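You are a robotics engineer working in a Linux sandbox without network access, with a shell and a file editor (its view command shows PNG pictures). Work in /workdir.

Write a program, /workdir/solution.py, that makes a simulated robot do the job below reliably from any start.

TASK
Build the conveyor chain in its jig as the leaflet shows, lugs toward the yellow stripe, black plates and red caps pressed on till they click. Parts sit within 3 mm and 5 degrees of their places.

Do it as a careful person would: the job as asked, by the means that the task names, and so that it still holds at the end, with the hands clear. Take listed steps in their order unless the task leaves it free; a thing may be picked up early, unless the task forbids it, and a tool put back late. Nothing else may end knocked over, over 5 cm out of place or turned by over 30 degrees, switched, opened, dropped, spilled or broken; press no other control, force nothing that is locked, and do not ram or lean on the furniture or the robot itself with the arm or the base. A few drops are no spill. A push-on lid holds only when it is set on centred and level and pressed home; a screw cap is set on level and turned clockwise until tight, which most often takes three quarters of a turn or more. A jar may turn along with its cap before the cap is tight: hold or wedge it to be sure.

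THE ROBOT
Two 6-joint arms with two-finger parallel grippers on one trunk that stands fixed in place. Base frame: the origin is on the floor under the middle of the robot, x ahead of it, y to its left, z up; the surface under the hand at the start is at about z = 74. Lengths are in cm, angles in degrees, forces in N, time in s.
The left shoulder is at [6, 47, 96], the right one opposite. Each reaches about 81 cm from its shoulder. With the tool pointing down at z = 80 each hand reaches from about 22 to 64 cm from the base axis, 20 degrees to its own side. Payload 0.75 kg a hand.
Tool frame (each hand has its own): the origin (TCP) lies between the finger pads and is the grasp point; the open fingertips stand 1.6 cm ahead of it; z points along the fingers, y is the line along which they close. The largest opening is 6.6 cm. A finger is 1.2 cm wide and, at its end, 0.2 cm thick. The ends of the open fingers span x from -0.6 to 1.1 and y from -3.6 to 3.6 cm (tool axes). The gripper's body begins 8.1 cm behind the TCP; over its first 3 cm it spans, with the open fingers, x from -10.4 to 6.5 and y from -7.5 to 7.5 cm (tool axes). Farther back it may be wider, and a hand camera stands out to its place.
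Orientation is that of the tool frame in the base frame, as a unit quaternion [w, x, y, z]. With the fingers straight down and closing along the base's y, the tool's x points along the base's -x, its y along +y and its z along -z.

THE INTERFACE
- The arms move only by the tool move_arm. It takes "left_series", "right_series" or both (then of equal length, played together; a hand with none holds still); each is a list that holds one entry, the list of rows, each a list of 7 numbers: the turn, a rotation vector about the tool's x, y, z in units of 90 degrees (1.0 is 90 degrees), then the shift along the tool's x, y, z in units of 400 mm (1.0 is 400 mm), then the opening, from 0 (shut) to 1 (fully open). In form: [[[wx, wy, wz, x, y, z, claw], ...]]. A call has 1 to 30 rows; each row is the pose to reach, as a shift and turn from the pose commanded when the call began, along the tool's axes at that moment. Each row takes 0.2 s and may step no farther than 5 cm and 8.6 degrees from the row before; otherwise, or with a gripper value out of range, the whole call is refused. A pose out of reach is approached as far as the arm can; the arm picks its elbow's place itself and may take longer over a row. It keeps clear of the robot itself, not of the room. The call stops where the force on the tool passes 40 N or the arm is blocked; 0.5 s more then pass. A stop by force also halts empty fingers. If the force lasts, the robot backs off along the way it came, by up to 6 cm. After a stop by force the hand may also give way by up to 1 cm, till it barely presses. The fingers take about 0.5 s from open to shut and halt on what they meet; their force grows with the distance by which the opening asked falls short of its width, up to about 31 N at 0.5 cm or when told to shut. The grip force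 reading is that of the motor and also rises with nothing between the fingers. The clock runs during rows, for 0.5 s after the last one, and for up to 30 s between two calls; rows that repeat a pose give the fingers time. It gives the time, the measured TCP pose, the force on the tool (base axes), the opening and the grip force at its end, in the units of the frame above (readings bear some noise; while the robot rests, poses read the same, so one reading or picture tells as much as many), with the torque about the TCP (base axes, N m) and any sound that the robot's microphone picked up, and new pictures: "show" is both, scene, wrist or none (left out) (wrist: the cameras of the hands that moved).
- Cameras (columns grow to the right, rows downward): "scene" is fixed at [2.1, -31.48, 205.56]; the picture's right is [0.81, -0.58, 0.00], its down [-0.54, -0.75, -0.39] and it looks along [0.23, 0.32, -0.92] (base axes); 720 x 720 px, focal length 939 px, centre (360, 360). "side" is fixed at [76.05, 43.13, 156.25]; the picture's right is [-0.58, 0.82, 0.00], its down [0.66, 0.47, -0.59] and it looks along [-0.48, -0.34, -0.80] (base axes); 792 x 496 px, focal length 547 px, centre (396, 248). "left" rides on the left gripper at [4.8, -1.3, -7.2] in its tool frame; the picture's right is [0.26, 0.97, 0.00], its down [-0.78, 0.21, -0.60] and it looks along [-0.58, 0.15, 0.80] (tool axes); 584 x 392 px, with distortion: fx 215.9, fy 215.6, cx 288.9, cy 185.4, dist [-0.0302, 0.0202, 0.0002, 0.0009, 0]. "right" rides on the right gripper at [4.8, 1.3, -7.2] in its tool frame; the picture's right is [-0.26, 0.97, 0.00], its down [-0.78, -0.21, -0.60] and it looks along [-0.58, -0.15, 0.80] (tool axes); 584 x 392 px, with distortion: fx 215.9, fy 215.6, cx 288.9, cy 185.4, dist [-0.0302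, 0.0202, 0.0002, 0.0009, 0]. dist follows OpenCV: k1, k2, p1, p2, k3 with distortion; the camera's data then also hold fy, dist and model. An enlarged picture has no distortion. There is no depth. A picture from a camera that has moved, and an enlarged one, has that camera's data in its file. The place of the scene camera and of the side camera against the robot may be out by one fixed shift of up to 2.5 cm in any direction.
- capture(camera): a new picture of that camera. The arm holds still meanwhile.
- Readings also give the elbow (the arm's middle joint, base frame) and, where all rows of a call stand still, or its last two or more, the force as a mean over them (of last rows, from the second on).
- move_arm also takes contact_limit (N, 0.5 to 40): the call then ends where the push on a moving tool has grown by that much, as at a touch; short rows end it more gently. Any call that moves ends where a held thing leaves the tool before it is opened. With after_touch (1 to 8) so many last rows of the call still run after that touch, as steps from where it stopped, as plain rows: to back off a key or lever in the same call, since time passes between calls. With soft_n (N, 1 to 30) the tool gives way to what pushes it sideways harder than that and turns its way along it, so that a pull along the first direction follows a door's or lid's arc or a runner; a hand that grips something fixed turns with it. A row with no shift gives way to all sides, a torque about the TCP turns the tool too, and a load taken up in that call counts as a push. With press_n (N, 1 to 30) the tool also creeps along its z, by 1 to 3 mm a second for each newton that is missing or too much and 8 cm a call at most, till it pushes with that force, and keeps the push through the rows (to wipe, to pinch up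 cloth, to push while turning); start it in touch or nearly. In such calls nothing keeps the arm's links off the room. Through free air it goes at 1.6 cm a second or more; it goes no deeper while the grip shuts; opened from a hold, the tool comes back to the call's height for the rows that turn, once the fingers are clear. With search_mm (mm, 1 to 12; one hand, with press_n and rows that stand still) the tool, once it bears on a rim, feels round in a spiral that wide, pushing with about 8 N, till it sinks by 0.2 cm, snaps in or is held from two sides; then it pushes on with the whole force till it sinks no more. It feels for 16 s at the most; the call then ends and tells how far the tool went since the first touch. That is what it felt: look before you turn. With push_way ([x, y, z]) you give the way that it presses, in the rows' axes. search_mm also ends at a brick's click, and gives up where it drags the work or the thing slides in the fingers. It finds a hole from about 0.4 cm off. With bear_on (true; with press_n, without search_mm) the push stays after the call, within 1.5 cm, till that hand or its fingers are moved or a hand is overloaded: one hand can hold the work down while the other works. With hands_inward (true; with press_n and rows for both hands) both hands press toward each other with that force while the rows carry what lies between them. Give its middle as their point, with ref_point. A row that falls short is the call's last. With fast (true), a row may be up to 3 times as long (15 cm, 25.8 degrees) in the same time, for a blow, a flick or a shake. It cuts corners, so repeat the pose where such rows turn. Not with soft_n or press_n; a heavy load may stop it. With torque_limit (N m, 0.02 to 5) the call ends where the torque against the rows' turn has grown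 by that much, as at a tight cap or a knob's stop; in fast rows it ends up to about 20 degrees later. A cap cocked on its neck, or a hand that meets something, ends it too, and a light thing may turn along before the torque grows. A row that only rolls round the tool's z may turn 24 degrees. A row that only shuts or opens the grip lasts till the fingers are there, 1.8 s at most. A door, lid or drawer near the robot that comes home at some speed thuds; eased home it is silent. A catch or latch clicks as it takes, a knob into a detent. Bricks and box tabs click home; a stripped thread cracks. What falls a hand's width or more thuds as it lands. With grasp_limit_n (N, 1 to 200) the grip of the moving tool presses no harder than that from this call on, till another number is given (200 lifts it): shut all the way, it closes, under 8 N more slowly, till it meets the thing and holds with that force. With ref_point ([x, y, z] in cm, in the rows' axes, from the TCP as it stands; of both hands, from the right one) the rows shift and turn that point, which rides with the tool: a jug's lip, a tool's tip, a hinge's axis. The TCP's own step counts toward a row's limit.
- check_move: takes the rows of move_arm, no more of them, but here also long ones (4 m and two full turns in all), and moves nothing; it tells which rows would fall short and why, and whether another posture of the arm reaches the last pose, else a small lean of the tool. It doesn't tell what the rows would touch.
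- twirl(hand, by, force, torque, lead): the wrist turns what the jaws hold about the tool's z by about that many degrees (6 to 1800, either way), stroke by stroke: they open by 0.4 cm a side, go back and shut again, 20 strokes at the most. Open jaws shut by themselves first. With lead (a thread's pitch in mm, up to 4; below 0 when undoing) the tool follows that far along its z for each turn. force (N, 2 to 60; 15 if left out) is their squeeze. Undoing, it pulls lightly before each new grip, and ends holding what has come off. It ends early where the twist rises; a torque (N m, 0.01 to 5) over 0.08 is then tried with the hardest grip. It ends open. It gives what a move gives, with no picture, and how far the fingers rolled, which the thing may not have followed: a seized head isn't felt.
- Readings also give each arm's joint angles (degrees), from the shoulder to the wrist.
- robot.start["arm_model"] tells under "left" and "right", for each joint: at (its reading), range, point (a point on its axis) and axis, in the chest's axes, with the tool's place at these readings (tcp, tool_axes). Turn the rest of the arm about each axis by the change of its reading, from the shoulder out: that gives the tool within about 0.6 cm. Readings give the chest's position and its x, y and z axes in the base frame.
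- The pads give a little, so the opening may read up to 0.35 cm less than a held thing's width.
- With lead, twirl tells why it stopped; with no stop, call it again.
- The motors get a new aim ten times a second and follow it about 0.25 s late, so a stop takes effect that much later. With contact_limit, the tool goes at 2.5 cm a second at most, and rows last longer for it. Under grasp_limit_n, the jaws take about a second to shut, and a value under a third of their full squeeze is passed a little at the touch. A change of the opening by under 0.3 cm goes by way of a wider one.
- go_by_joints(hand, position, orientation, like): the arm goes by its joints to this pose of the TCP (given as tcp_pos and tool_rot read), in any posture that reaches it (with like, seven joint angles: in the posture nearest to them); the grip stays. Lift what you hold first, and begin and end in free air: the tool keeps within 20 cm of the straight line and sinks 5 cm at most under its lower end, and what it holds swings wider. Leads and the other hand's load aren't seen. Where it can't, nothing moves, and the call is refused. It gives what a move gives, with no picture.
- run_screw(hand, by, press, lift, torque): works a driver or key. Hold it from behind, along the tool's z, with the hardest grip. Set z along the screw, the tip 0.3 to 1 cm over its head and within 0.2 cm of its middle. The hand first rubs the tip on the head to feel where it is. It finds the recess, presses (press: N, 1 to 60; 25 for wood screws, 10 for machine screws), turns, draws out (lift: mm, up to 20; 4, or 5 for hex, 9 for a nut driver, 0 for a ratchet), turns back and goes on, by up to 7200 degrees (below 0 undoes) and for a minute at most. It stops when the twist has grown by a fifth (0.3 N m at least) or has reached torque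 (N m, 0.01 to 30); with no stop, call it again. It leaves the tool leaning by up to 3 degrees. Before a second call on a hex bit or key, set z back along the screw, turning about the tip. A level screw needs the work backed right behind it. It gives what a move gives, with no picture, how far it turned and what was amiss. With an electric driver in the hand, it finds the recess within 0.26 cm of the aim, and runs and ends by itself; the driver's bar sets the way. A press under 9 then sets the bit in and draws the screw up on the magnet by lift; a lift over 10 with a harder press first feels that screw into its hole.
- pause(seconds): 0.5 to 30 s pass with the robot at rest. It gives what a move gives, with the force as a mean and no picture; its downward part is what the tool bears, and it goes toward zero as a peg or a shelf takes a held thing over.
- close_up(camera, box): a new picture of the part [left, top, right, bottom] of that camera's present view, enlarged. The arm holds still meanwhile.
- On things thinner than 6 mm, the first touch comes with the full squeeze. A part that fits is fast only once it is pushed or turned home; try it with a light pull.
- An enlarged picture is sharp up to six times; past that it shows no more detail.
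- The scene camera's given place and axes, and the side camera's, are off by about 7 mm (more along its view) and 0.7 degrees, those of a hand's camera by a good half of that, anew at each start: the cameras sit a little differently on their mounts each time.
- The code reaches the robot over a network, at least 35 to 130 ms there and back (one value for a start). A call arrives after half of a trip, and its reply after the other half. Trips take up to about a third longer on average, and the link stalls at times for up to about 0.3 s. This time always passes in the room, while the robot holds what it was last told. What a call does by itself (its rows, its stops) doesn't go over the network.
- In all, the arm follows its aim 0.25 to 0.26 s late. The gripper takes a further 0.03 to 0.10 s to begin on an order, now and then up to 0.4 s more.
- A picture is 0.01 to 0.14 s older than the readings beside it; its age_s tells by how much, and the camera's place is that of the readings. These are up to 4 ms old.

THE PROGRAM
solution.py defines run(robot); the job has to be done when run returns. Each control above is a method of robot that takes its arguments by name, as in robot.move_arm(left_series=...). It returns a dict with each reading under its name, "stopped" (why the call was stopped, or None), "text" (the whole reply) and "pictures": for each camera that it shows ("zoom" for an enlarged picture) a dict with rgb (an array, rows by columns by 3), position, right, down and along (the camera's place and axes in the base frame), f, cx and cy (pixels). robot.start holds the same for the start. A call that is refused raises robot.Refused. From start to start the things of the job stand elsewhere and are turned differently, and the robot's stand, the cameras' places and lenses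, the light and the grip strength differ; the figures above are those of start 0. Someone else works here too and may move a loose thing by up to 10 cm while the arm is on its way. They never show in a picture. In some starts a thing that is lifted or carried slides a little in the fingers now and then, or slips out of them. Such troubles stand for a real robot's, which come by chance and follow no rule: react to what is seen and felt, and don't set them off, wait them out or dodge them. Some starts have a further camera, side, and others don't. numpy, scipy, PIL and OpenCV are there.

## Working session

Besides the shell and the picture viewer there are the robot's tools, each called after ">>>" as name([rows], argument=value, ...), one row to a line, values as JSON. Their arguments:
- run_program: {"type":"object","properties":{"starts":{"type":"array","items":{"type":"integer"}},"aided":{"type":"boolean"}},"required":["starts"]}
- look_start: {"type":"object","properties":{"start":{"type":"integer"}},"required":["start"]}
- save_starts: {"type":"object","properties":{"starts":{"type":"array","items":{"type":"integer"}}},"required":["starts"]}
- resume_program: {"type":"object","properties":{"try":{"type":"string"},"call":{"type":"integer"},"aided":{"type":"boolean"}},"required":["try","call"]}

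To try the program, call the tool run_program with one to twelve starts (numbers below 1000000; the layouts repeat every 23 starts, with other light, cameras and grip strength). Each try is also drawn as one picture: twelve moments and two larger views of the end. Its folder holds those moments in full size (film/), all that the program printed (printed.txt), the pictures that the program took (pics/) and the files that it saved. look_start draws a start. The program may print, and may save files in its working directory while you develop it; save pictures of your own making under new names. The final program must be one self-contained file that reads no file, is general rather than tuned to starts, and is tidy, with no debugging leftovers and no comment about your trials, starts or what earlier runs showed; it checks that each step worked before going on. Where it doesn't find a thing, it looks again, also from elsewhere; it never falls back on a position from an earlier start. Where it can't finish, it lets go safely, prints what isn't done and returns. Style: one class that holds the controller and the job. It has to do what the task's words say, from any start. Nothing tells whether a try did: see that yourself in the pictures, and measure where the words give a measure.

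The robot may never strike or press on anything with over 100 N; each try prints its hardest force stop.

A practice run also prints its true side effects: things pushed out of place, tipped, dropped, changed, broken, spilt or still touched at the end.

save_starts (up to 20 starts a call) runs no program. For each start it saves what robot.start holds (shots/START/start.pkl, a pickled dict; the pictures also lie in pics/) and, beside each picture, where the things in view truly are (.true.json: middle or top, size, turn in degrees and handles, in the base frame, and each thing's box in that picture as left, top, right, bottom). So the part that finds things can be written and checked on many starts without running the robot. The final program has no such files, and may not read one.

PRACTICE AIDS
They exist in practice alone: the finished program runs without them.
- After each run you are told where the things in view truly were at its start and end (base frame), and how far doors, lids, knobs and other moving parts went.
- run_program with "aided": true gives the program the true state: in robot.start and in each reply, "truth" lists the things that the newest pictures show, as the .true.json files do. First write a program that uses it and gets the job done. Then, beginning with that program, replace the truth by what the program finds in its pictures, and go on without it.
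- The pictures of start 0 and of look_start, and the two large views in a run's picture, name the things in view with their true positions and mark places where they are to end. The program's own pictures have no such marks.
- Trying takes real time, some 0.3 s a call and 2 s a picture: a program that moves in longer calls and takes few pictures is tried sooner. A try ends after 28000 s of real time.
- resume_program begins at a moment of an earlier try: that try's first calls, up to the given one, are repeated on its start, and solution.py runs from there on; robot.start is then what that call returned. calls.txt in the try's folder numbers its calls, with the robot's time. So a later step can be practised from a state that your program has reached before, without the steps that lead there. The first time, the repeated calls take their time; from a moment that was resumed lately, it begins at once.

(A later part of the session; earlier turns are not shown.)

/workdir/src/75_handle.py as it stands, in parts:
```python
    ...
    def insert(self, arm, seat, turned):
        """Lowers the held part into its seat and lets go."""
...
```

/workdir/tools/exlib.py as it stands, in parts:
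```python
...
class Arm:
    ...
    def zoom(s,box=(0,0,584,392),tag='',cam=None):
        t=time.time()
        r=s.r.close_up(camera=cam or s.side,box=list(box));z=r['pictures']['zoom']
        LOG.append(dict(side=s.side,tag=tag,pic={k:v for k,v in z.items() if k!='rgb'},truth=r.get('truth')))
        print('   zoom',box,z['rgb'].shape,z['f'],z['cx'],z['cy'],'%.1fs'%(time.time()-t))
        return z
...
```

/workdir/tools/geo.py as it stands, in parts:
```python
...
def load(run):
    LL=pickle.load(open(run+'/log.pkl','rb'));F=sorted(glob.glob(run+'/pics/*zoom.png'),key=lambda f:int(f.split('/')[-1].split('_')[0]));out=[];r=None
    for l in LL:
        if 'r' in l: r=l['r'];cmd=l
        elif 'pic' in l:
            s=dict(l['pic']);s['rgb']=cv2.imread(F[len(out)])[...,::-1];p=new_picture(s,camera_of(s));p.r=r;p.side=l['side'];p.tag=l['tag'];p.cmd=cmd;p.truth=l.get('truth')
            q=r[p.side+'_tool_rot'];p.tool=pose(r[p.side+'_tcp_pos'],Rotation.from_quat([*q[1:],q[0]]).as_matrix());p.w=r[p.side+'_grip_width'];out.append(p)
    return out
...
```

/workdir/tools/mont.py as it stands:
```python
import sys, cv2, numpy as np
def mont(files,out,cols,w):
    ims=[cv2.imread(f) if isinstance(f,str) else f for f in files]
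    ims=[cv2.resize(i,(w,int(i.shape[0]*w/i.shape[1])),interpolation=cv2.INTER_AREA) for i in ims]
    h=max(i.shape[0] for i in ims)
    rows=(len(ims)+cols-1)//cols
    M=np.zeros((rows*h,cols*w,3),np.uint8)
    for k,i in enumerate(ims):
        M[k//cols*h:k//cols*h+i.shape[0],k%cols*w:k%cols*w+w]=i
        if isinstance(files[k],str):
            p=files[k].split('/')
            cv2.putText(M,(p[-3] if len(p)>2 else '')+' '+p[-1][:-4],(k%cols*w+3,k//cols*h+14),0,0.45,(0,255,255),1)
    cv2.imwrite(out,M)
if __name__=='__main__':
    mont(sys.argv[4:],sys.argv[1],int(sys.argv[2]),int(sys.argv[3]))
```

>>> run_program(starts=[307,330,331,332,333,334,335,336,337,338,339,340])

```text
start 307: the program ran to its end; ended at 1332 s after 856 calls; force stops 0; side effects: none; picture: runs/043_start307/film.png
truly, at the start (base frame, cm): pin link middle [48.5, 53.6, 76.1], turned 47.0 degrees; lug plate middle [34.6, -20.5, 75.4], turned 66.0 degrees; pin link middle [52.4, 4.2, 76.1], turned 137.0 degrees; lug plate middle [44.8, -17.3, 76.4], turned -74.0 degrees; bush link middle [31.1, 49.4, 75.2], turned -97.0 degrees; bush link middle [23.8, 26.6, 75.2], turned -104.0 degrees; bush link middle [32.9, 36.7, 75.2], turned -91.0 degrees; white chain roller middle [33.2, 16.5, 74.8], turned -144.0 degrees; white chain roller middle [32.1, 9.3, 74.8], turned -55.0 degrees; white chain roller middle [33.9, 0.3, 74.8], turned -122.0 degrees; white chain roller middle [28.0, -11.8, 74.8], turned -66.0 degrees; white chain roller middle [61.4, -16.6, 74.8], turned -97.0 degrees; white chain roller middle [51.0, -7.9, 74.8], turned 83.0 degrees; red pin cap middle [53.8, -29.9, 74.6], turned 9.0 degrees; red pin cap middle [54.0, -18.3, 74.6], turned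 141.0 degrees; red pin cap middle [26.6, 18.3, 74.6], turned -161.0 degrees
truly, at the end (base frame, cm): pin link middle [42.2, 14.7, 77.7], turned -90.0 degrees; lug plate middle [42.7, 4.6, 79.4], turned -89.0 degrees; pin link middle [42.2, 4.6, 77.7], turned 90.0 degrees; lug plate middle [42.7, 14.7, 79.4], turned -90.0 degrees; bush link middle [42.2, 19.8, 77.2], turned -90.0 degrees; bush link middle [42.2, -0.5, 77.2], turned 90.0 degrees; bush link middle [42.2, 9.6, 77.2], turned 90.0 degrees; white chain roller middle [42.2, 22.3, 77.2], turned -134.0 degrees; white chain roller middle [42.2, 17.3, 77.2], turned -42.0 degrees; white chain roller middle [42.2, 12.2, 77.2], turned -111.0 degrees; white chain roller middle [42.2, 7.1, 77.2], turned 5.0 degrees; white chain roller middle [42.2, -3.0, 77.2], turned -146.0 degrees; white chain roller middle [42.2, 2.0, 77.2], turned 95.0 degrees; red pin cap middle [42.2, 2.0, 79.5], turned 80.0 degrees; red pin cap middle [42.2, 12.2, 79.5], turned 134.0 degrees; red pin cap middle [42.2, 17.3, 79.5], turned 91.0 degrees
Recovering: stopped in row 8 (left hand): the held thing left the tool; the commanded pose is now the measured one.
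Recovering: stopped in row 8 (left hand): the held thing left the tool; the commanded pose is now the measured one.

start 330: the program ran to its end; ended at 1110 s after 788 calls; force stops 0; side effects: none; picture: runs/043_start330/film.png
truly, at the start (base frame, cm): pin link middle [48.5, 53.6, 76.1], turned 47.0 degrees; lug plate middle [34.6, -20.5, 75.4], turned 66.0 degrees; pin link middle [52.4, 4.2, 76.1], turned 137.0 degrees; lug plate middle [44.8, -17.3, 76.4], turned -74.0 degrees; bush link middle [31.1, 49.4, 75.2], turned -97.0 degrees; bush link middle [23.8, 26.6, 75.2], turned -104.0 degrees; bush link middle [32.9, 36.7, 75.2], turned -91.0 degrees; white chain roller middle [33.2, 16.5, 74.8], turned -144.0 degrees; white chain roller middle [32.1, 9.3, 74.8], turned -55.0 degrees; white chain roller middle [33.9, 0.3, 74.8], turned -122.0 degrees; white chain roller middle [28.0, -11.8, 74.8], turned -66.0 degrees; white chain roller middle [61.4, -16.6, 74.8], turned -97.0 degrees; white chain roller middle [51.0, -7.9, 74.8], turned 83.0 degrees; red pin cap middle [53.8, -29.9, 74.6], turned 9.0 degrees; red pin cap middle [54.0, -18.3, 74.6], turned 141.0 degrees; red pin cap middle [26.6, 18.3, 74.6], turned -161.0 degrees
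truly, at the end (base frame, cm): pin link middle [42.2, 14.7, 77.7], turned -90.0 degrees; lug plate middle [42.7, 4.6, 79.4], turned -90.0 degrees; pin link middle [42.2, 4.6, 77.7], turned 90.0 degrees; lug plate middle [42.7, 14.7, 79.4], turned -90.0 degrees; bush link middle [42.2, 19.8, 77.2], turned -91.0 degrees; bush link middle [42.2, -0.5, 77.2], turned 90.0 degrees; bush link middle [42.2, 9.6, 77.2], turned 90.0 degrees; white chain roller middle [42.2, 22.4, 77.2], turned -133.0 degrees; white chain roller middle [42.1, 17.3, 77.2], turned -48.0 degrees; white chain roller middle [42.1, 12.2, 77.2], turned -111.0 degrees; white chain roller middle [42.2, 7.1, 77.2], turned 5.0 degrees; white chain roller middle [42.2, -3.1, 77.2], turned -145.0 degrees; white chain roller middle [42.2, 2.0, 77.2], turned 94.0 degrees; red pin cap middle [42.2, 2.0, 79.5], turned 90.0 degrees; red pin cap middle [42.2, 12.2, 79.5], turned 138.0 degrees; red pin cap middle [42.2, 17.3, 79.5], turned 89.0 degrees

start 331: the program ran to its end; ended at 1213 s after 804 calls; force stops 0; side effects: none; picture: runs/043_start331/film.png
truly, at the start (base frame, cm): pin link middle [21.0, 23.7, 76.1], turned 110.0 degrees; lug plate middle [37.2, -19.3, 76.4], turned -90.0 degrees; pin link middle [48.0, 27.8, 76.1], turned -128.0 degrees; lug plate middle [47.5, -2.8, 75.0], turned -14.0 degrees; bush link middle [27.7, 45.9, 75.2], turned -131.0 degrees; bush link middle [27.5, 24.2, 75.2], turned -71.0 degrees; bush link middle [20.5, 38.0, 75.2], turned -72.0 degrees; white chain roller middle [26.3, 3.7, 74.8], turned -109.0 degrees; white chain roller middle [46.2, 6.4, 74.8], turned 8.0 degrees; white chain roller middle [26.6, -33.4, 74.8],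 turned 9.0 degrees; white chain roller middle [48.8, 16.5, 74.8], turned 18.0 degrees; white chain roller middle [27.2, 10.9, 74.8], turned -121.0 degrees; white chain roller middle [36.1, -32.3, 74.8], turned 179.0 degrees; red pin cap middle [21.9, -19.8, 74.6], turned 177.0 degrees; red pin cap middle [44.7, -10.9, 74.6], turned -132.0 degrees; red pin cap middle [42.3, -28.8, 74.6], turned 1.0 degrees
truly, at the end (base frame, cm): pin link middle [37.2, 4.6, 77.7], turned -90.0 degrees; lug plate middle [37.7, 4.6, 79.4], turned -90.0 degrees; pin link middle [37.2, 14.7, 77.7], turned -90.0 degrees; lug plate middle [37.7, 14.7, 79.4], turned -90.0 degrees; bush link middle [37.2, 19.8, 77.2], turned -90.0 degrees; bush link middle [37.2, 9.6, 77.2], turned 90.0 degrees; bush link middle [37.2, -0.5, 77.2], turned 90.0 degrees; white chain roller middle [37.2, 12.2, 77.2], turned 81.0 degrees; white chain roller middle [37.2, 7.1, 77.2], turned 19.0 degrees; white chain roller middle [37.2, -3.1, 77.2], turned -120.0 degrees; white chain roller middle [37.2, 22.4, 77.2], turned 149.0 degrees; white chain roller middle [37.2, 17.3, 77.2], turned 145.0 degrees; white chain roller middle [37.2, 2.0, 77.2], turned 18.0 degrees; red pin cap middle [37.2, 2.0, 79.5], turned 67.0 degrees; red pin cap middle [37.2, 12.2, 79.5], turned 178.0 degrees; red pin cap middle [37.2, 7.1, 79.5], turned 113.0 degrees
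Recovering: the pin link was lost from sight.
Recovering: the roller has slid in the fingers.

start 332: the program ran to its end; ended at 1131 s after 807 calls; force stops 0; side effects: none; picture: runs/043_start332/film.png
truly, at the start (base frame, cm): pin link middle [58.3, 30.5, 76.1], turned 169.0 degrees; lug plate middle [39.8, -17.4, 76.4], turned -89.0 degrees; pin link middle [42.0, 2.0, 76.1], turned 87.0 degrees; lug plate middle [52.6, -17.3, 75.4], turned 179.0 degrees; bush link middle [36.8, 52.1, 75.2], turned -83.0 degrees; bush link middle [37.4, 32.7, 75.2], turned -99.0 degrees; bush link middle [30.3, 35.2, 75.2], turned -104.0 degrees; white chain roller middle [31.3, 7.0, 74.8], turned 157.0 degrees; white chain roller middle [40.6, -30.0, 74.8], turned -48.0 degrees; white chain roller middle [39.2, 15.6, 74.8], turned -98.0 degrees; white chain roller middle [39.3, 24.1, 74.8], turned -6.0 degrees; white chain roller middle [60.5, 23.2, 74.8], turned -74.0 degrees; white chain roller middle [56.2, 7.0, 74.8], turned 115.0 degrees; red pin cap middle [30.0, 16.6, 74.6], turned -48.0 degrees; red pin cap middle [40.1, 19.9, 74.6], turned 100.0 degrees; red pin cap middle [41.3, 10.2, 74.6], turned -178.0 degrees
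truly, at the end (base frame, cm): pin link middle [47.2, 19.7, 77.7], turned 90.0 degrees; lug plate middle [47.7, 19.7, 79.4], turned -90.0 degrees; pin link middle [47.2, 9.6, 77.7], turned 90.0 degrees; lug plate middle [47.7, 9.6, 79.4], turned -90.0 degrees; bush link middle [47.2, 24.8, 77.2], turned -90.0 degrees; bush link middle [47.2, 14.7, 77.2], turned 90.0 degrees; bush link middle [47.2, 4.5, 77.2], turned 90.0 degrees; white chain roller middle [47.2, 17.2, 77.2], turned 168.0 degrees; white chain roller middle [47.2, 2.0, 77.2], turned 84.0 degrees; white chain roller middle [47.1, 22.3, 77.2], turned -88.0 degrees; white chain roller middle [47.2, 27.3, 77.2], turned -155.0 degrees; white chain roller middle [47.2, 12.1, 77.2], turned -83.0 degrees; white chain roller middle [47.2, 7.0, 77.2], turned 166.0 degrees; red pin cap middle [47.2, 17.2, 79.5], turned -175.0 degrees; red pin cap middle [47.2, 22.3, 79.5], turned -48.0 degrees; red pin cap middle [47.2, 12.1, 79.5], turned -166.0 degrees

start 333: the program ran to its end; ended at 1220 s after 850 calls; force stops 0; side effects: none; picture: runs/043_start333/film.png
truly, at the start (base frame, cm): pin link middle [53.4, 23.5, 76.1], turned 34.0 degrees; lug plate middle [51.7, -24.3, 76.4], turned -97.0 degrees; pin link middle [36.0, -18.2, 76.1], turned -37.0 degrees; lug plate middle [64.3, -25.9, 75.4], turned -27.0 degrees; bush link middle [31.6, 47.3, 75.2], turned -101.0 degrees; bush link middle [31.5, 23.3, 75.2], turned -104.0 degrees; bush link middle [24.1, 39.3, 75.2], turned -82.0 degrees; white chain roller middle [32.2, -25.9, 74.8], turned -145.0 degrees; white chain roller middle [51.2, -15.1, 74.8], turned -121.0 degrees; white chain roller middle [25.8, 2.6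, 74.8], turned 166.0 degrees; white chain roller middle [31.8, -4.0, 74.8], turned 89.0 degrees; white chain roller middle [32.8, -33.4, 74.8], turned 12.0 degrees; white chain roller middle [27.2, 8.5, 74.8], turned -127.0 degrees; red pin cap middle [51.4, 1.5, 74.6], turned 24.0 degrees; red pin cap middle [56.8, -7.0, 74.6], turned 62.0 degrees; red pin cap middle [46.4, -38.5, 74.6], turned 0.0 degrees
truly, at the end (base frame, cm): pin link middle [42.2, 9.7, 77.7], turned 90.0 degrees; lug plate middle [42.7, 9.7, 79.4], turned -90.0 degrees; pin link middle [42.2, -0.4, 77.7], turned 90.0 degrees; lug plate middle [42.7, -0.5, 79.4], turned -90.0 degrees; bush link middle [42.2, 14.8, 77.2], turned 90.0 degrees; bush link middle [42.2, -5.5, 77.2], turned 90.0 degrees; bush link middle [42.2, 4.6, 77.2], turned 90.0 degrees; white chain roller middle [42.2, -3.0, 77.2], turned 3.0 degrees; white chain roller middle [42.2, 2.1, 77.2], turned -133.0 degrees; white chain roller middle [42.2, 12.3, 77.2], turned -165.0 degrees; white chain roller middle [42.2, 7.2, 77.2], turned 117.0 degrees; white chain roller middle [42.2, -8.0, 77.2], turned -180.0 degrees; white chain roller middle [42.2, 17.3, 77.2], turned -99.0 degrees; red pin cap middle [42.2, 12.3, 79.5], turned 113.0 degrees; red pin cap middle [42.2, 7.2, 79.5], turned 70.0 degrees; red pin cap middle [42.2, -3.0, 79.5], turned -91.0 degrees
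Recovering: the roller was lost from sight.

start 334: the program ran to its end; ended at 1268 s after 844 calls; force stops 0; side effects: none; picture: runs/043_start334/film.png
truly, at the start (base frame, cm): pin link middle [24.8, 37.4, 76.1], turned -19.0 degrees; lug plate middle [40.2, -13.1, 75.2], turned 22.0 degrees; pin link middle [29.4, -5.0, 76.1], turned -30.0 degrees; lug plate middle [49.7, -19.4, 76.4], turned -93.0 degrees; bush link middle [34.3, 51.3, 75.2], turned -98.0 degrees; bush link middle [31.8, 29.1, 75.2], turned -76.0 degrees; bush link middle [25.8, 46.1, 75.2], turned -105.0 degrees; white chain roller middle [53.5, 6.8, 74.8], turned -52.0 degrees; white chain roller middle [49.7, 15.1, 74.8], turned -108.0 degrees; white chain roller middle [30.9, 4.8, 74.8], turned -42.0 degrees; white chain roller middle [66.2, -14.2, 74.8], turned 23.0 degrees; white chain roller middle [32.9, 13.8, 74.8], turned -22.0 degrees; white chain roller middle [33.0, -16.6, 74.8], turned 5.0 degrees; red pin cap middle [29.3, -30.1, 74.6], turned 166.0 degrees; red pin cap middle [41.8, -31.2, 74.6], turned -169.0 degrees; red pin cap middle [48.3, 1.1, 74.6], turned -104.0 degrees
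truly, at the end (base frame, cm): pin link middle [42.2, 4.6, 77.7], turned 90.0 degrees; lug plate middle [42.7, 14.7, 79.4], turned -90.0 degrees; pin link middle [42.2, 14.7, 77.7], turned 90.0 degrees; lug plate middle [42.7, 4.6, 79.4], turned -90.0 degrees; bush link middle [42.2, 19.8, 77.2], turned -90.0 degrees; bush link middle [42.2, -0.5, 77.2], turned 90.0 degrees; bush link middle [42.2, 9.6, 77.2], turned 90.0 degrees; white chain roller middle [42.2, 2.0, 77.2], turned -43.0 degrees; white chain roller middle [42.2, 17.3, 77.2], turned -154.0 degrees; white chain roller middle [42.1, 12.2, 77.2], turned -31.0 degrees; white chain roller middle [42.2, -3.1, 77.2], turned -5.0 degrees; white chain roller middle [42.2, 22.4, 77.2], turned -12.0 degrees; white chain roller middle [42.1, 7.1, 77.2], turned 117.0 degrees; red pin cap middle [42.2, 7.1, 79.5], turned -65.0 degrees; red pin cap middle [42.2, 2.0, 79.5], turned -58.0 degrees; red pin cap middle [42.2, 17.3, 79.5], turned -52.0 degrees
Recovering: the roller was lost from sight.

start 335: the program ran to its end; ended at 1212 s after 809 calls; force stops 0; side effects: none; picture: runs/043_start335/film.png
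truly, at the start (base frame, cm): pin link middle [59.9, 21.5, 76.1], turned -172.0 degrees; lug plate middle [48.1, -25.1, 76.4], turned -84.0 degrees; pin link middle [35.3, -15.3, 76.1], turned 103.0 degrees; lug plate middle [55.6, -24.4, 76.4], turned -87.0 degrees; bush link middle [36.4, 40.4, 75.2], turned -97.0 degrees; bush link middle [41.8, 22.4, 75.2], turned -130.0 degrees; bush link middle [31.5, 33.9, 75.2], turned -82.0 degrees; white chain roller middle [28.0, -6.1, 74.8], turned 149.0 degrees; white chain roller middle [58.2, -6.1, 74.8], turned -126.0 degrees; white chain roller middle [35.6, 2.2, 74.8], turned 107.0 degrees; white chain roller middle [64.0, -10.9, 74.8], turned 167.0 degrees; white chain roller middle [32.1, 11.1, 74.8], turned -104.0 degrees; white chain roller middle [53.9, 11.6, 74.8], turned 108.0 degrees; red pin cap middle [33.1, -24.9, 74.6], turned 89.0 degrees; red pin cap middle [53.6, -11.8, 74.6], turned -79.0 degrees; red pin cap middle [55.5, 5.5, 74.6], turned -98.0 degrees
truly, at the end (base frame, cm): pin link middle [47.2, 9.7, 77.7], turned -90.0 degrees; lug plate middle [47.7, 9.7, 79.4], turned -90.0 degrees; pin link middle [47.2, -0.4, 77.7], turned -90.0 degrees; lug plate middle [47.7, -0.4, 79.4], turned -90.0 degrees; bush link middle [47.2, 14.8, 77.2], turned 90.0 degrees; bush link middle [47.2, -5.5, 77.2], turned 90.0 degrees; bush link middle [47.2, 4.6, 77.2], turned 90.0 degrees; white chain roller middle [47.2, 2.1, 77.2], turned -146.0 degrees; white chain roller middle [47.2, -3.0, 77.2], turned -136.0 degrees; white chain roller middle [47.2, 12.2, 77.2], turned 116.0 degrees; white chain roller middle [47.2, -8.0, 77.2], turned -122.0 degrees; white chain roller middle [47.2, 17.3, 77.2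], turned 26.0 degrees; white chain roller middle [47.2, 7.2, 77.2], turned 96.0 degrees; red pin cap middle [47.2, 2.1, 79.5], turned -141.0 degrees; red pin cap middle [47.2, 7.2, 79.5], turned -110.0 degrees; red pin cap middle [47.2, 12.3, 79.5], turned -168.0 degrees

start 336: the program ran to its end; ended at 1399 s after 874 calls; force stops 0; side effects: none; picture: runs/043_start336/film.png
truly, at the start (base frame, cm): pin link middle [38.2, 20.7, 76.1], turned 38.0 degrees; lug plate middle [44.5, -20.5, 75.4], turned -62.0 degrees; pin link middle [59.8, 6.6, 76.1], turned -125.0 degrees; lug plate middle [55.0, -23.3, 76.4], turned -103.0 degrees; bush link middle [38.6, 42.2, 75.2], turned -104.0 degrees; bush link middle [38.5, 30.7, 75.2], turned -103.0 degrees; bush link middle [30.4, 35.3, 75.2], turned -62.0 degrees; white chain roller middle [30.2, 3.7, 74.8], turned -25.0 degrees; white chain roller middle [29.7, 23.3, 74.8], turned 11.0 degrees; white chain roller middle [32.6, -14.5, 74.8], turned 160.0 degrees; white chain roller middle [59.6, -10.1, 74.8], turned 82.0 degrees; white chain roller middle [37.2, 0.2, 74.8], turned 58.0 degrees; white chain roller middle [30.1, -28.7, 74.8], turned -129.0 degrees; red pin cap middle [60.3, -1.5, 74.6], turned 41.0 degrees; red pin cap middle [40.0, -5.2, 74.6], turned 65.0 degrees; red pin cap middle [51.8, -13.6, 74.6], turned 114.0 degrees
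truly, at the end (base frame, cm): pin link middle [47.2, 9.7, 77.7], turned -90.0 degrees; lug plate middle [47.7, 9.7, 79.4], turned -90.0 degrees; pin link middle [47.2, -0.4, 77.7], turned -90.0 degrees; lug plate middle [47.7, -0.4, 79.4], turned -90.0 degrees; bush link middle [47.2, 14.8, 77.2], turned 89.0 degrees; bush link middle [47.2, 4.6, 77.2], turned 89.0 degrees; bush link middle [47.2, -5.5, 77.2], turned 90.0 degrees; white chain roller middle [47.1, 12.3, 77.2], turned -26.0 degrees; white chain roller middle [47.2, 17.4, 77.2], turned -116.0 degrees; white chain roller middle [47.1, 2.1, 77.2], turned 64.0 degrees; white chain roller middle [47.2, -8.1, 77.2], turned 55.0 degrees; white chain roller middle [47.2, 7.1, 77.2], turned 72.0 degrees; white chain roller middle [47.2, -3.0, 77.2], turned 86.0 degrees; red pin cap middle [47.2, -3.0, 79.5], turned 56.0 degrees; red pin cap middle [47.2, 12.3, 79.5], turned 120.0 degrees; red pin cap middle [47.2, 7.2, 79.5], turned 89.0 degrees
Recovering: the pin link was lost from sight.
Recovering: the black plate has slid in the fingers.

start 337: the program ran to its end; ended at 1692 s after 960 calls; force stops 0; side effects: chain rest0 was pushed out of place; picture: runs/043_start337/film.png
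truly, at the start (base frame, cm): pin link middle [62.8, 44.2, 76.1], turned 95.0 degrees; lug plate middle [44.6, -21.7, 75.2], turned -107.0 degrees; pin link middle [60.6, 4.1, 76.1], turned -73.0 degrees; lug plate middle [49.1, -36.1, 75.2], turned 56.0 degrees; bush link middle [40.7, 45.2, 75.2], turned -105.0 degrees; bush link middle [36.5, 35.8, 75.2], turned -112.0 degrees; bush link middle [30.3, 31.0, 75.2], turned -76.0 degrees; white chain roller middle [32.8, 6.2, 74.8], turned 3.0 degrees; white chain roller middle [30.2, 10.9, 74.8], turned 87.0 degrees; white chain roller middle [33.3, -33.3, 74.8], turned -54.0 degrees; white chain roller middle [54.6, 16.6, 74.8], turned 50.0 degrees; white chain roller middle [38.0, 8.5, 74.8], turned 152.0 degrees; white chain roller middle [34.7, 18.8, 74.8], turned -81.0 degrees; red pin cap middle [40.1, 2.2, 74.6], turned 95.0 degrees; red pin cap middle [60.7, -7.4, 74.6], turned 57.0 degrees; red pin cap middle [33.1, -8.2, 74.6], turned 123.0 degrees
truly, at the end (base frame, cm): pin link middle [47.2, 9.7, 77.7], turned 90.0 degrees; lug plate middle [47.7, 9.7, 79.4], turned -90.0 degrees; pin link middle [47.2, -0.4, 77.7], turned -90.0 degrees; lug plate middle [47.7, -0.4, 79.4], turned -90.0 degrees; bush link middle [47.2, 14.8, 77.2], turned 90.0 degrees; bush link middle [47.2, 4.6, 77.2], turned 90.0 degrees; bush link middle [47.2, -5.5, 77.2], turned 90.0 degrees; white chain roller middle [47.2, -3.0, 77.2], turned -1.0 degrees; white chain roller middle [47.2, 12.3, 77.2], turned -135.0 degrees; white chain roller middle [47.2, -8.1, 77.2], turned 166.0 degrees; white chain roller middle [47.2, 7.2, 77.2], turned -17.0 degrees; white chain roller middle [47.2, 2.1, 77.2], turned 87.0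 degrees; white chain roller middle [47.2, 17.3, 77.2], turned 56.0 degrees; red pin cap middle [47.2, 12.3, 79.5], turned 106.0 degrees; red pin cap middle [47.2, -3.0, 79.5], turned 29.0 degrees; red pin cap middle [47.2, 7.2, 79.5], turned 149.0 degrees
Recovering: the right arm cannot reach that far.
Recovering: the fingers missed the black plate.
Recovering: the fingers missed the black plate.
Recovering: the fingers missed the black plate.
Recovering: the fingers missed the black plate.

start 338: the program ran to its end; ended at 1514 s after 935 calls; force stops 0; side effects: none; picture: runs/043_start338/film.png
truly, at the start (base frame, cm): pin link middle [27.7, 5.6, 76.1], turned -32.0 degrees; lug plate middle [43.6, -18.5, 75.4], turned -5.0 degrees; pin link middle [50.8, 20.6, 76.1], turned 84.0 degrees; lug plate middle [54.7, -16.0, 76.4], turned -83.0 degrees; bush link middle [32.3, 52.1, 75.2], turned -82.0 degrees; bush link middle [24.9, 24.1, 75.2], turned -117.0 degrees; bush link middle [30.8, 36.4, 75.2], turned -88.0 degrees; white chain roller middle [34.7, 15.4, 74.8], turned 141.0 degrees; white chain roller middle [35.8, -17.7, 74.8], turned -29.0 degrees; white chain roller middle [48.6, 4.6, 74.8], turned -91.0 degrees; white chain roller middle [31.9, 27.4, 74.8], turned 140.0 degrees; white chain roller middle [43.9, -31.1, 74.8], turned 70.0 degrees; white chain roller middle [33.9, -32.7, 74.8], turned 0.0 degrees; red pin cap middle [30.9, -7.3, 74.6], turned 140.0 degrees; red pin cap middle [30.7, -1.3, 74.6], turned -96.0 degrees; red pin cap middle [48.6, 13.4, 74.6], turned -10.0 degrees
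truly, at the end (base frame, cm): pin link middle [42.2, 4.6, 77.7], turned 90.0 degrees; lug plate middle [42.7, 14.7, 79.4], turned -90.0 degrees; pin link middle [42.2, 14.7, 77.7], turned -90.0 degrees; lug plate middle [42.7, 4.5, 79.4], turned -90.0 degrees; bush link middle [42.2, 19.8, 77.2], turned -90.0 degrees; bush link middle [42.2, -0.5, 77.2], turned 90.0 degrees; bush link middle [42.2, 9.6, 77.2], turned 90.0 degrees; white chain roller middle [42.2, 17.3, 77.2], turned 12.0 degrees; white chain roller middle [42.2, 7.1, 77.2], turned 94.0 degrees; white chain roller middle [42.2, 12.2, 77.2], turned -60.0 degrees; white chain roller middle [42.2, 22.3, 77.2], turned -130.0 degrees; white chain roller middle [42.2, 2.0, 77.2], turned -158.0 degrees; white chain roller middle [42.2, -3.0, 77.2], turned -107.0 degrees; red pin cap middle [42.2, 7.1, 79.5], turned -175.0 degrees; red pin cap middle [42.2, 12.2, 79.5], turned -76.0 degrees; red pin cap middle [42.2, 17.3, 79.5], turned -99.0 degrees
Recovering: the roller was lost from sight.
Recovering: the fingers did not get down to the black plate.

start 339: the program ran to its end; ended at 1288 s after 872 calls; force stops 0; side effects: none; picture: runs/043_start339/film.png
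truly, at the start (base frame, cm): pin link middle [58.2, 17.9, 76.1], turned 66.0 degrees; lug plate middle [42.2, -24.9, 75.4], turned -2.0 degrees; pin link middle [29.3, 11.2, 76.1], turned 92.0 degrees; lug plate middle [64.0, -33.6, 75.0], turned 51.0 degrees; bush link middle [36.1, 46.3, 75.2], turned -85.0 degrees; bush link middle [35.8, 19.5, 75.2], turned -63.0 degrees; bush link middle [32.6, 29.8, 75.2], turned -76.0 degrees; white chain roller middle [35.5, -12.6, 74.8], turned -177.0 degrees; white chain roller middle [46.5, -37.6, 74.8], turned 8.0 degrees; white chain roller middle [41.0, -38.0, 74.8], turned 165.0 degrees; white chain roller middle [58.1, -0.5, 74.8], turned 139.0 degrees; white chain roller middle [29.4, -21.0, 74.8], turned 110.0 degrees; white chain roller middle [63.2, -10.3, 74.8], turned 21.0 degrees; red pin cap middle [40.4, 1.9, 74.6], turned -38.0 degrees; red pin cap middle [37.2, 7.0, 74.6], turned -50.0 degrees; red pin cap middle [38.2, 10.7, 74.6], turned 91.0 degrees
truly, at the end (base frame, cm): pin link middle [47.2, -0.4, 77.7], turned 90.0 degrees; lug plate middle [47.7, 9.8, 79.4], turned -90.0 degrees; pin link middle [47.2, 9.8, 77.7], turned -90.0 degrees; lug plate middle [47.7, -0.4, 79.4], turned -90.0 degrees; bush link middle [47.2, 14.8, 77.2], turned 90.0 degrees; bush link middle [47.2, -5.5, 77.2], turned 90.0 degrees; bush link middle [47.2, 4.7, 77.2], turned 90.0 degrees; white chain roller middle [47.2, 17.4, 77.2], turned 127.0 degrees; white chain roller middle [47.2, 2.1, 77.2], turned 132.0 degrees; white chain roller middle [47.2, 7.2, 77.2], turned 110.0 degrees; white chain roller middle [47.2, -8.0, 77.2], turned -175.0 degrees; white chain roller middle [47.2, 12.3, 77.2], turned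 11.0 degrees; white chain roller middle [47.1, -2.9, 77.2], turned 5.0 degrees; red pin cap middle [47.2, 2.1, 79.5], turned -29.0 degrees; red pin cap middle [47.2, 7.2, 79.5], turned -40.0 degrees; red pin cap middle [47.2, 12.3, 79.5], turned -164.0 degrees
Recovering: the pin link was lost from sight.

start 340: the program ran to its end; ended at 1451 s after 952 calls; force stops 0; side effects: none; picture: runs/043_start340/film.png
truly, at the start (base frame, cm): pin link middle [53.7, 16.8, 76.1], turned -67.0 degrees; lug plate middle [59.7, -21.2, 75.0], turned 82.0 degrees; pin link middle [54.5, 7.0, 76.1], turned 107.0 degrees; lug plate middle [36.3, -16.0, 75.2], turned -94.0 degrees; bush link middle [27.5, 50.1, 75.2], turned -115.0 degrees; bush link middle [25.6, 28.7, 75.2], turned -106.0 degrees; bush link middle [24.8, 39.9, 75.2], turned -59.0 degrees; white chain roller middle [28.5, 17.2, 74.8], turned 37.0 degrees; white chain roller middle [38.1, -29.1, 74.8], turned 134.0 degrees; white chain roller middle [28.0, -15.8, 74.8], turned 5.0 degrees; white chain roller middle [52.7, 26.4, 74.8], turned 92.0 degrees; white chain roller middle [35.1, 22.0, 74.8], turned -13.0 degrees; white chain roller middle [34.6, 11.8, 74.8], turned -83.0 degrees; red pin cap middle [24.4, 6.3, 74.6], turned 83.0 degrees; red pin cap middle [52.8, -8.9, 74.6], turned -63.0 degrees; red pin cap middle [48.4, -8.0, 74.6], turned -48.0 degrees
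truly, at the end (base frame, cm): pin link middle [42.2, 14.7, 77.7], turned -90.0 degrees; lug plate middle [59.7, -21.2, 75.0], turned 82.0 degrees; pin link middle [42.2, 4.6, 77.7], turned 90.0 degrees; lug plate middle [36.3, -16.0, 75.2], turned -94.0 degrees; bush link middle [42.2, 19.8, 77.2], turned -90.0 degrees; bush link middle [42.2, -0.5, 77.2], turned 90.0 degrees; bush link middle [42.2, 9.7, 77.2], turned 90.0 degrees; white chain roller middle [42.2, 12.2, 77.2], turned -94.0 degrees; white chain roller middle [42.2, -3.1, 77.2], turned 22.0 degrees; white chain roller middle [42.2, 2.0, 77.2], turned -108.0 degrees; white chain roller middle [42.2, 22.4, 77.2], turned -158.0 degrees; white chain roller middle [42.2, 17.3, 77.2], turned -124.0 degrees; white chain roller middle [42.2, 7.1, 77.2], turned 5.0 degrees; red pin cap middle [24.4, 6.3, 74.6], turned 83.0 degrees; red pin cap middle [52.8, -8.9, 74.6], turned -63.0 degrees; red pin cap middle [48.4, -8.0, 74.6], turned -48.0 degrees
Recovering: the pin link was lost from sight.
Recovering: the fingers missed the black plate.
Not done. Still to be fitted: 1 x black plate, 2 x lug plate, 4 x cap
```

```bash
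cd /workdir; for s in 337 340; do cat runs/043_start$s/printed.txt | cut -c1-200; head -3 runs/043_start$s/calls.txt | cut -c1-250; done; cat runs/043_start340/pics/$(ls runs/043_start340/pics | grep zoom.json | head -1) | head -c 900; ls runs | grep -E "start(15|38|61|84|107|130|153|176|199|222|245|268|291|314|18|41|64|87|110|133|156|179|202|225|248|271|294|317)$"; W=600 ./sq 042:314;  W=600 ./sq 042:317
```

```text
Recovering: the right arm cannot reach that far.
Recovering: the fingers missed the black plate.
Recovering: the fingers missed the black plate.
Recovering: the fingers missed the black plate.
Recovering: the fingers missed the black plate.
1 1.2 s move_arm
2 2.7 s move_arm
3 3.7 s move_arm
Recovering: the pin link was lost from sight.
Recovering: the fingers missed the black plate.
Not done. Still to be fitted: 1 x black plate, 2 x lug plate, 4 x cap
1 1.5 s move_arm
2 3.1 s move_arm
3 4.2 s move_arm
{"position": [25.17, -6.92, 95.09], "right": [0.2544, 0.9671, 0.0027], "down": [0.7757, -0.2058, 0.5965], "along": [0.5775, -0.1497, -0.8026], "f": 507.9, "cx": 273.0, "cy": 208.6, "age_s": 0.015}020_start15
020_start18
026_start38
026_start41
030_start61
030_start64
033_start153
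034_start179
036_start179
037_start222
037_start225
038_start225
039_start222
039_start248
040_start271
042_start314
042_start317
start314: [1363342] | P3 l131>(14) r151 ok | K4 l614>(18) l626 ok 
start317: [2363242] | P3 l139 e2 ok | B4 l237 !242:B was lost from sight! l244 {252 found (31.96 43.62 74.06 y-92.5 t0.4)} l252 ok | K4 l555(10) ok 
```

View /workdir/runs/043_start340/film.png

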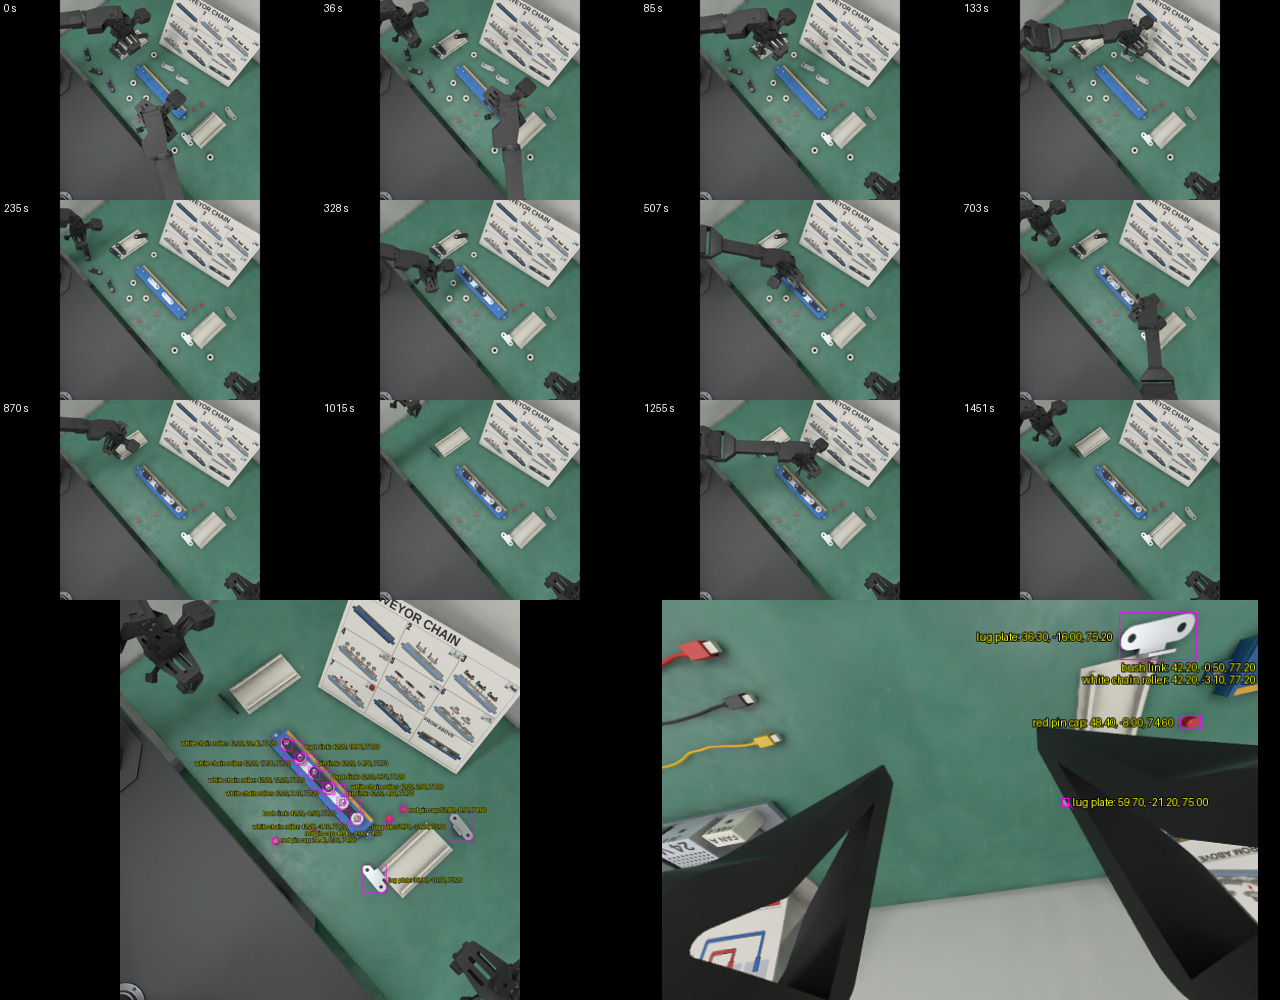

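View /workdir/runs/043_start337/film.png

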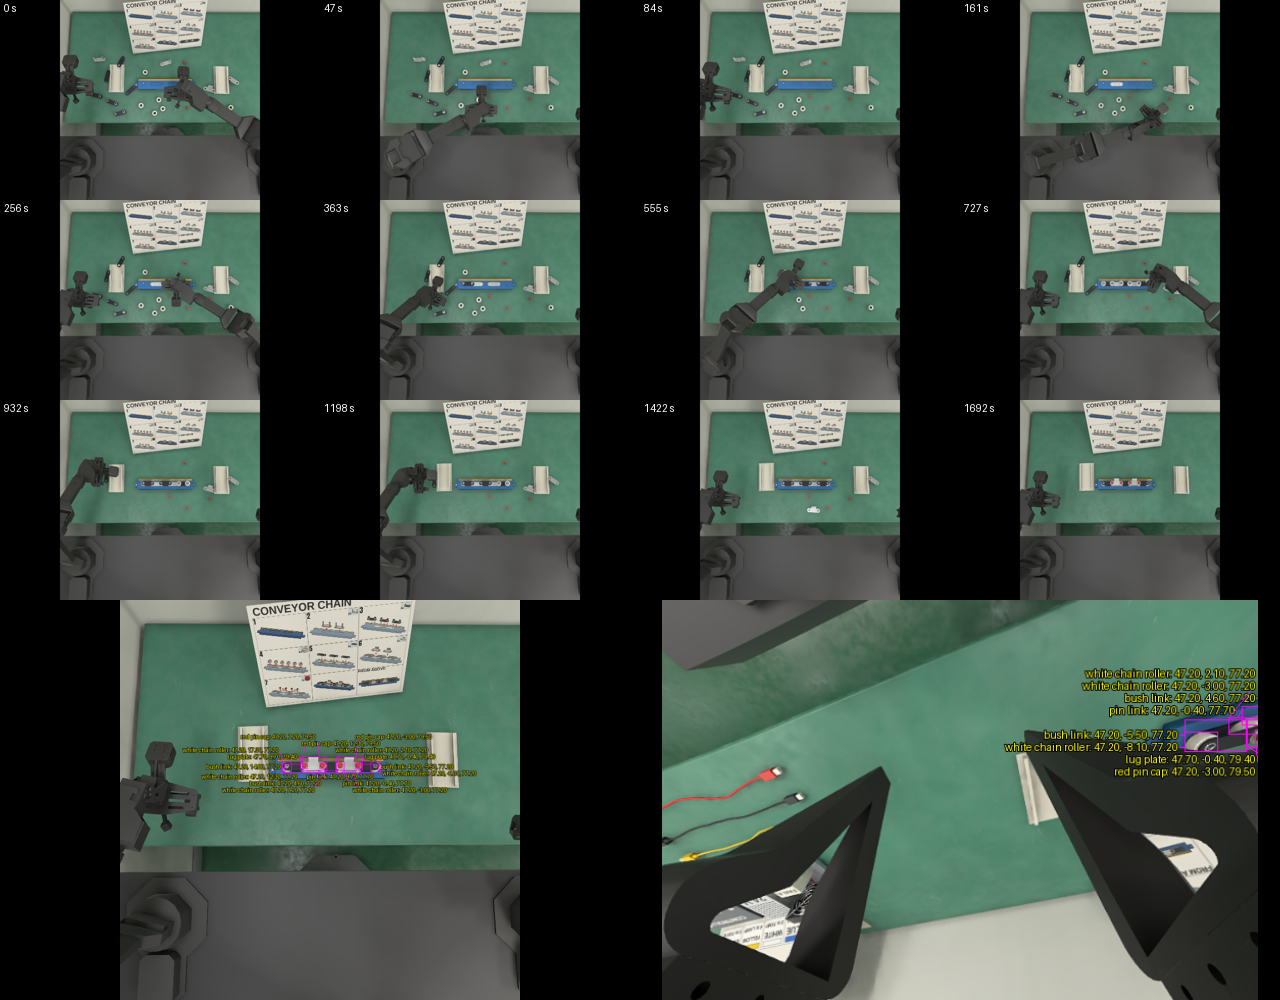

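```bash
cd /workdir; cat > tmp/raw.py <<'E'
import sys,glob,json,cv2,numpy as np
sys.path.insert(0,'/workdir/tools')
from mont import mont
run,t0,t1,out,mx=sys.argv[1],float(sys.argv[2]),float(sys.argv[3]),sys.argv[4],int(sys.argv[5])
d='/workdir/runs/'+run
calls=[l.split() for l in open(d+'/calls.txt')]
cu=[(int(c[0]),float(c[1])) for c in calls if 'close_up' in c[3]]
F=sorted(glob.glob(d+'/pics/*zoom.png'),key=lambda f:int(f.split('/')[-1].split('_')[0]))
print(len(cu),len(F))
ims=[]
for (n,t),f in zip(cu,F):
    if t0<=t<=t1 and len(ims)<mx:
        j=json.load(open(f[:-3]+'json'));im=cv2.imread(f)
        s='%d %ds %s'%(n,t,np.round(j['position']).astype(int))
        cv2.putText(im,s,(4,28),0,.9,(0,0,0),5);cv2.putText(im,s,(4,28),0,.9,(0,255,255),2)
        ims.append(im)
print(len(ims));mont(ims,out,7,280)
E
python3 tmp/raw.py 043_start340 835 1010 tmp/a.jpg 35; python3 tmp/raw.py 043_start337 870 1330 tmp/b.jpg 63; grep -n "def tray_shape" -B3 -A14 src/30_parts.py
```

```text
431 431
35
341 341
47
80-    return shape
81-
82-
83:def tray_shape():
84-    shape = new_shape()
85-    add_prism(shape, TRAY_OUTLINE, 0, 0.4, (LIGHT, NONE), LIGHT, 0.3)
86-    for side in (-1, 1):
87-        add_prism(shape, side * oblong(-8, 8, 2.98, 3.58), 0.4, 1.4)
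88-    return shape
89-
90-
91-def leaflet_shape():
92-    """Its origin is the middle of its bottom edge, and it leans back toward +x."""
93-    shape = new_shape()
94-    corners = np.array([(14.9, 21, 25.7), (0, 21, 0), (0, -21, 0), (14.9, -21, 25.7)])
95-    face = unit(np.array([-25.7, 0, 14.9]))
96-    for a, b in zip(corners, corners[1:]):
97-        add_line(shape, a, b, face, face, (LIGHT, LIGHT), 0.6)
```

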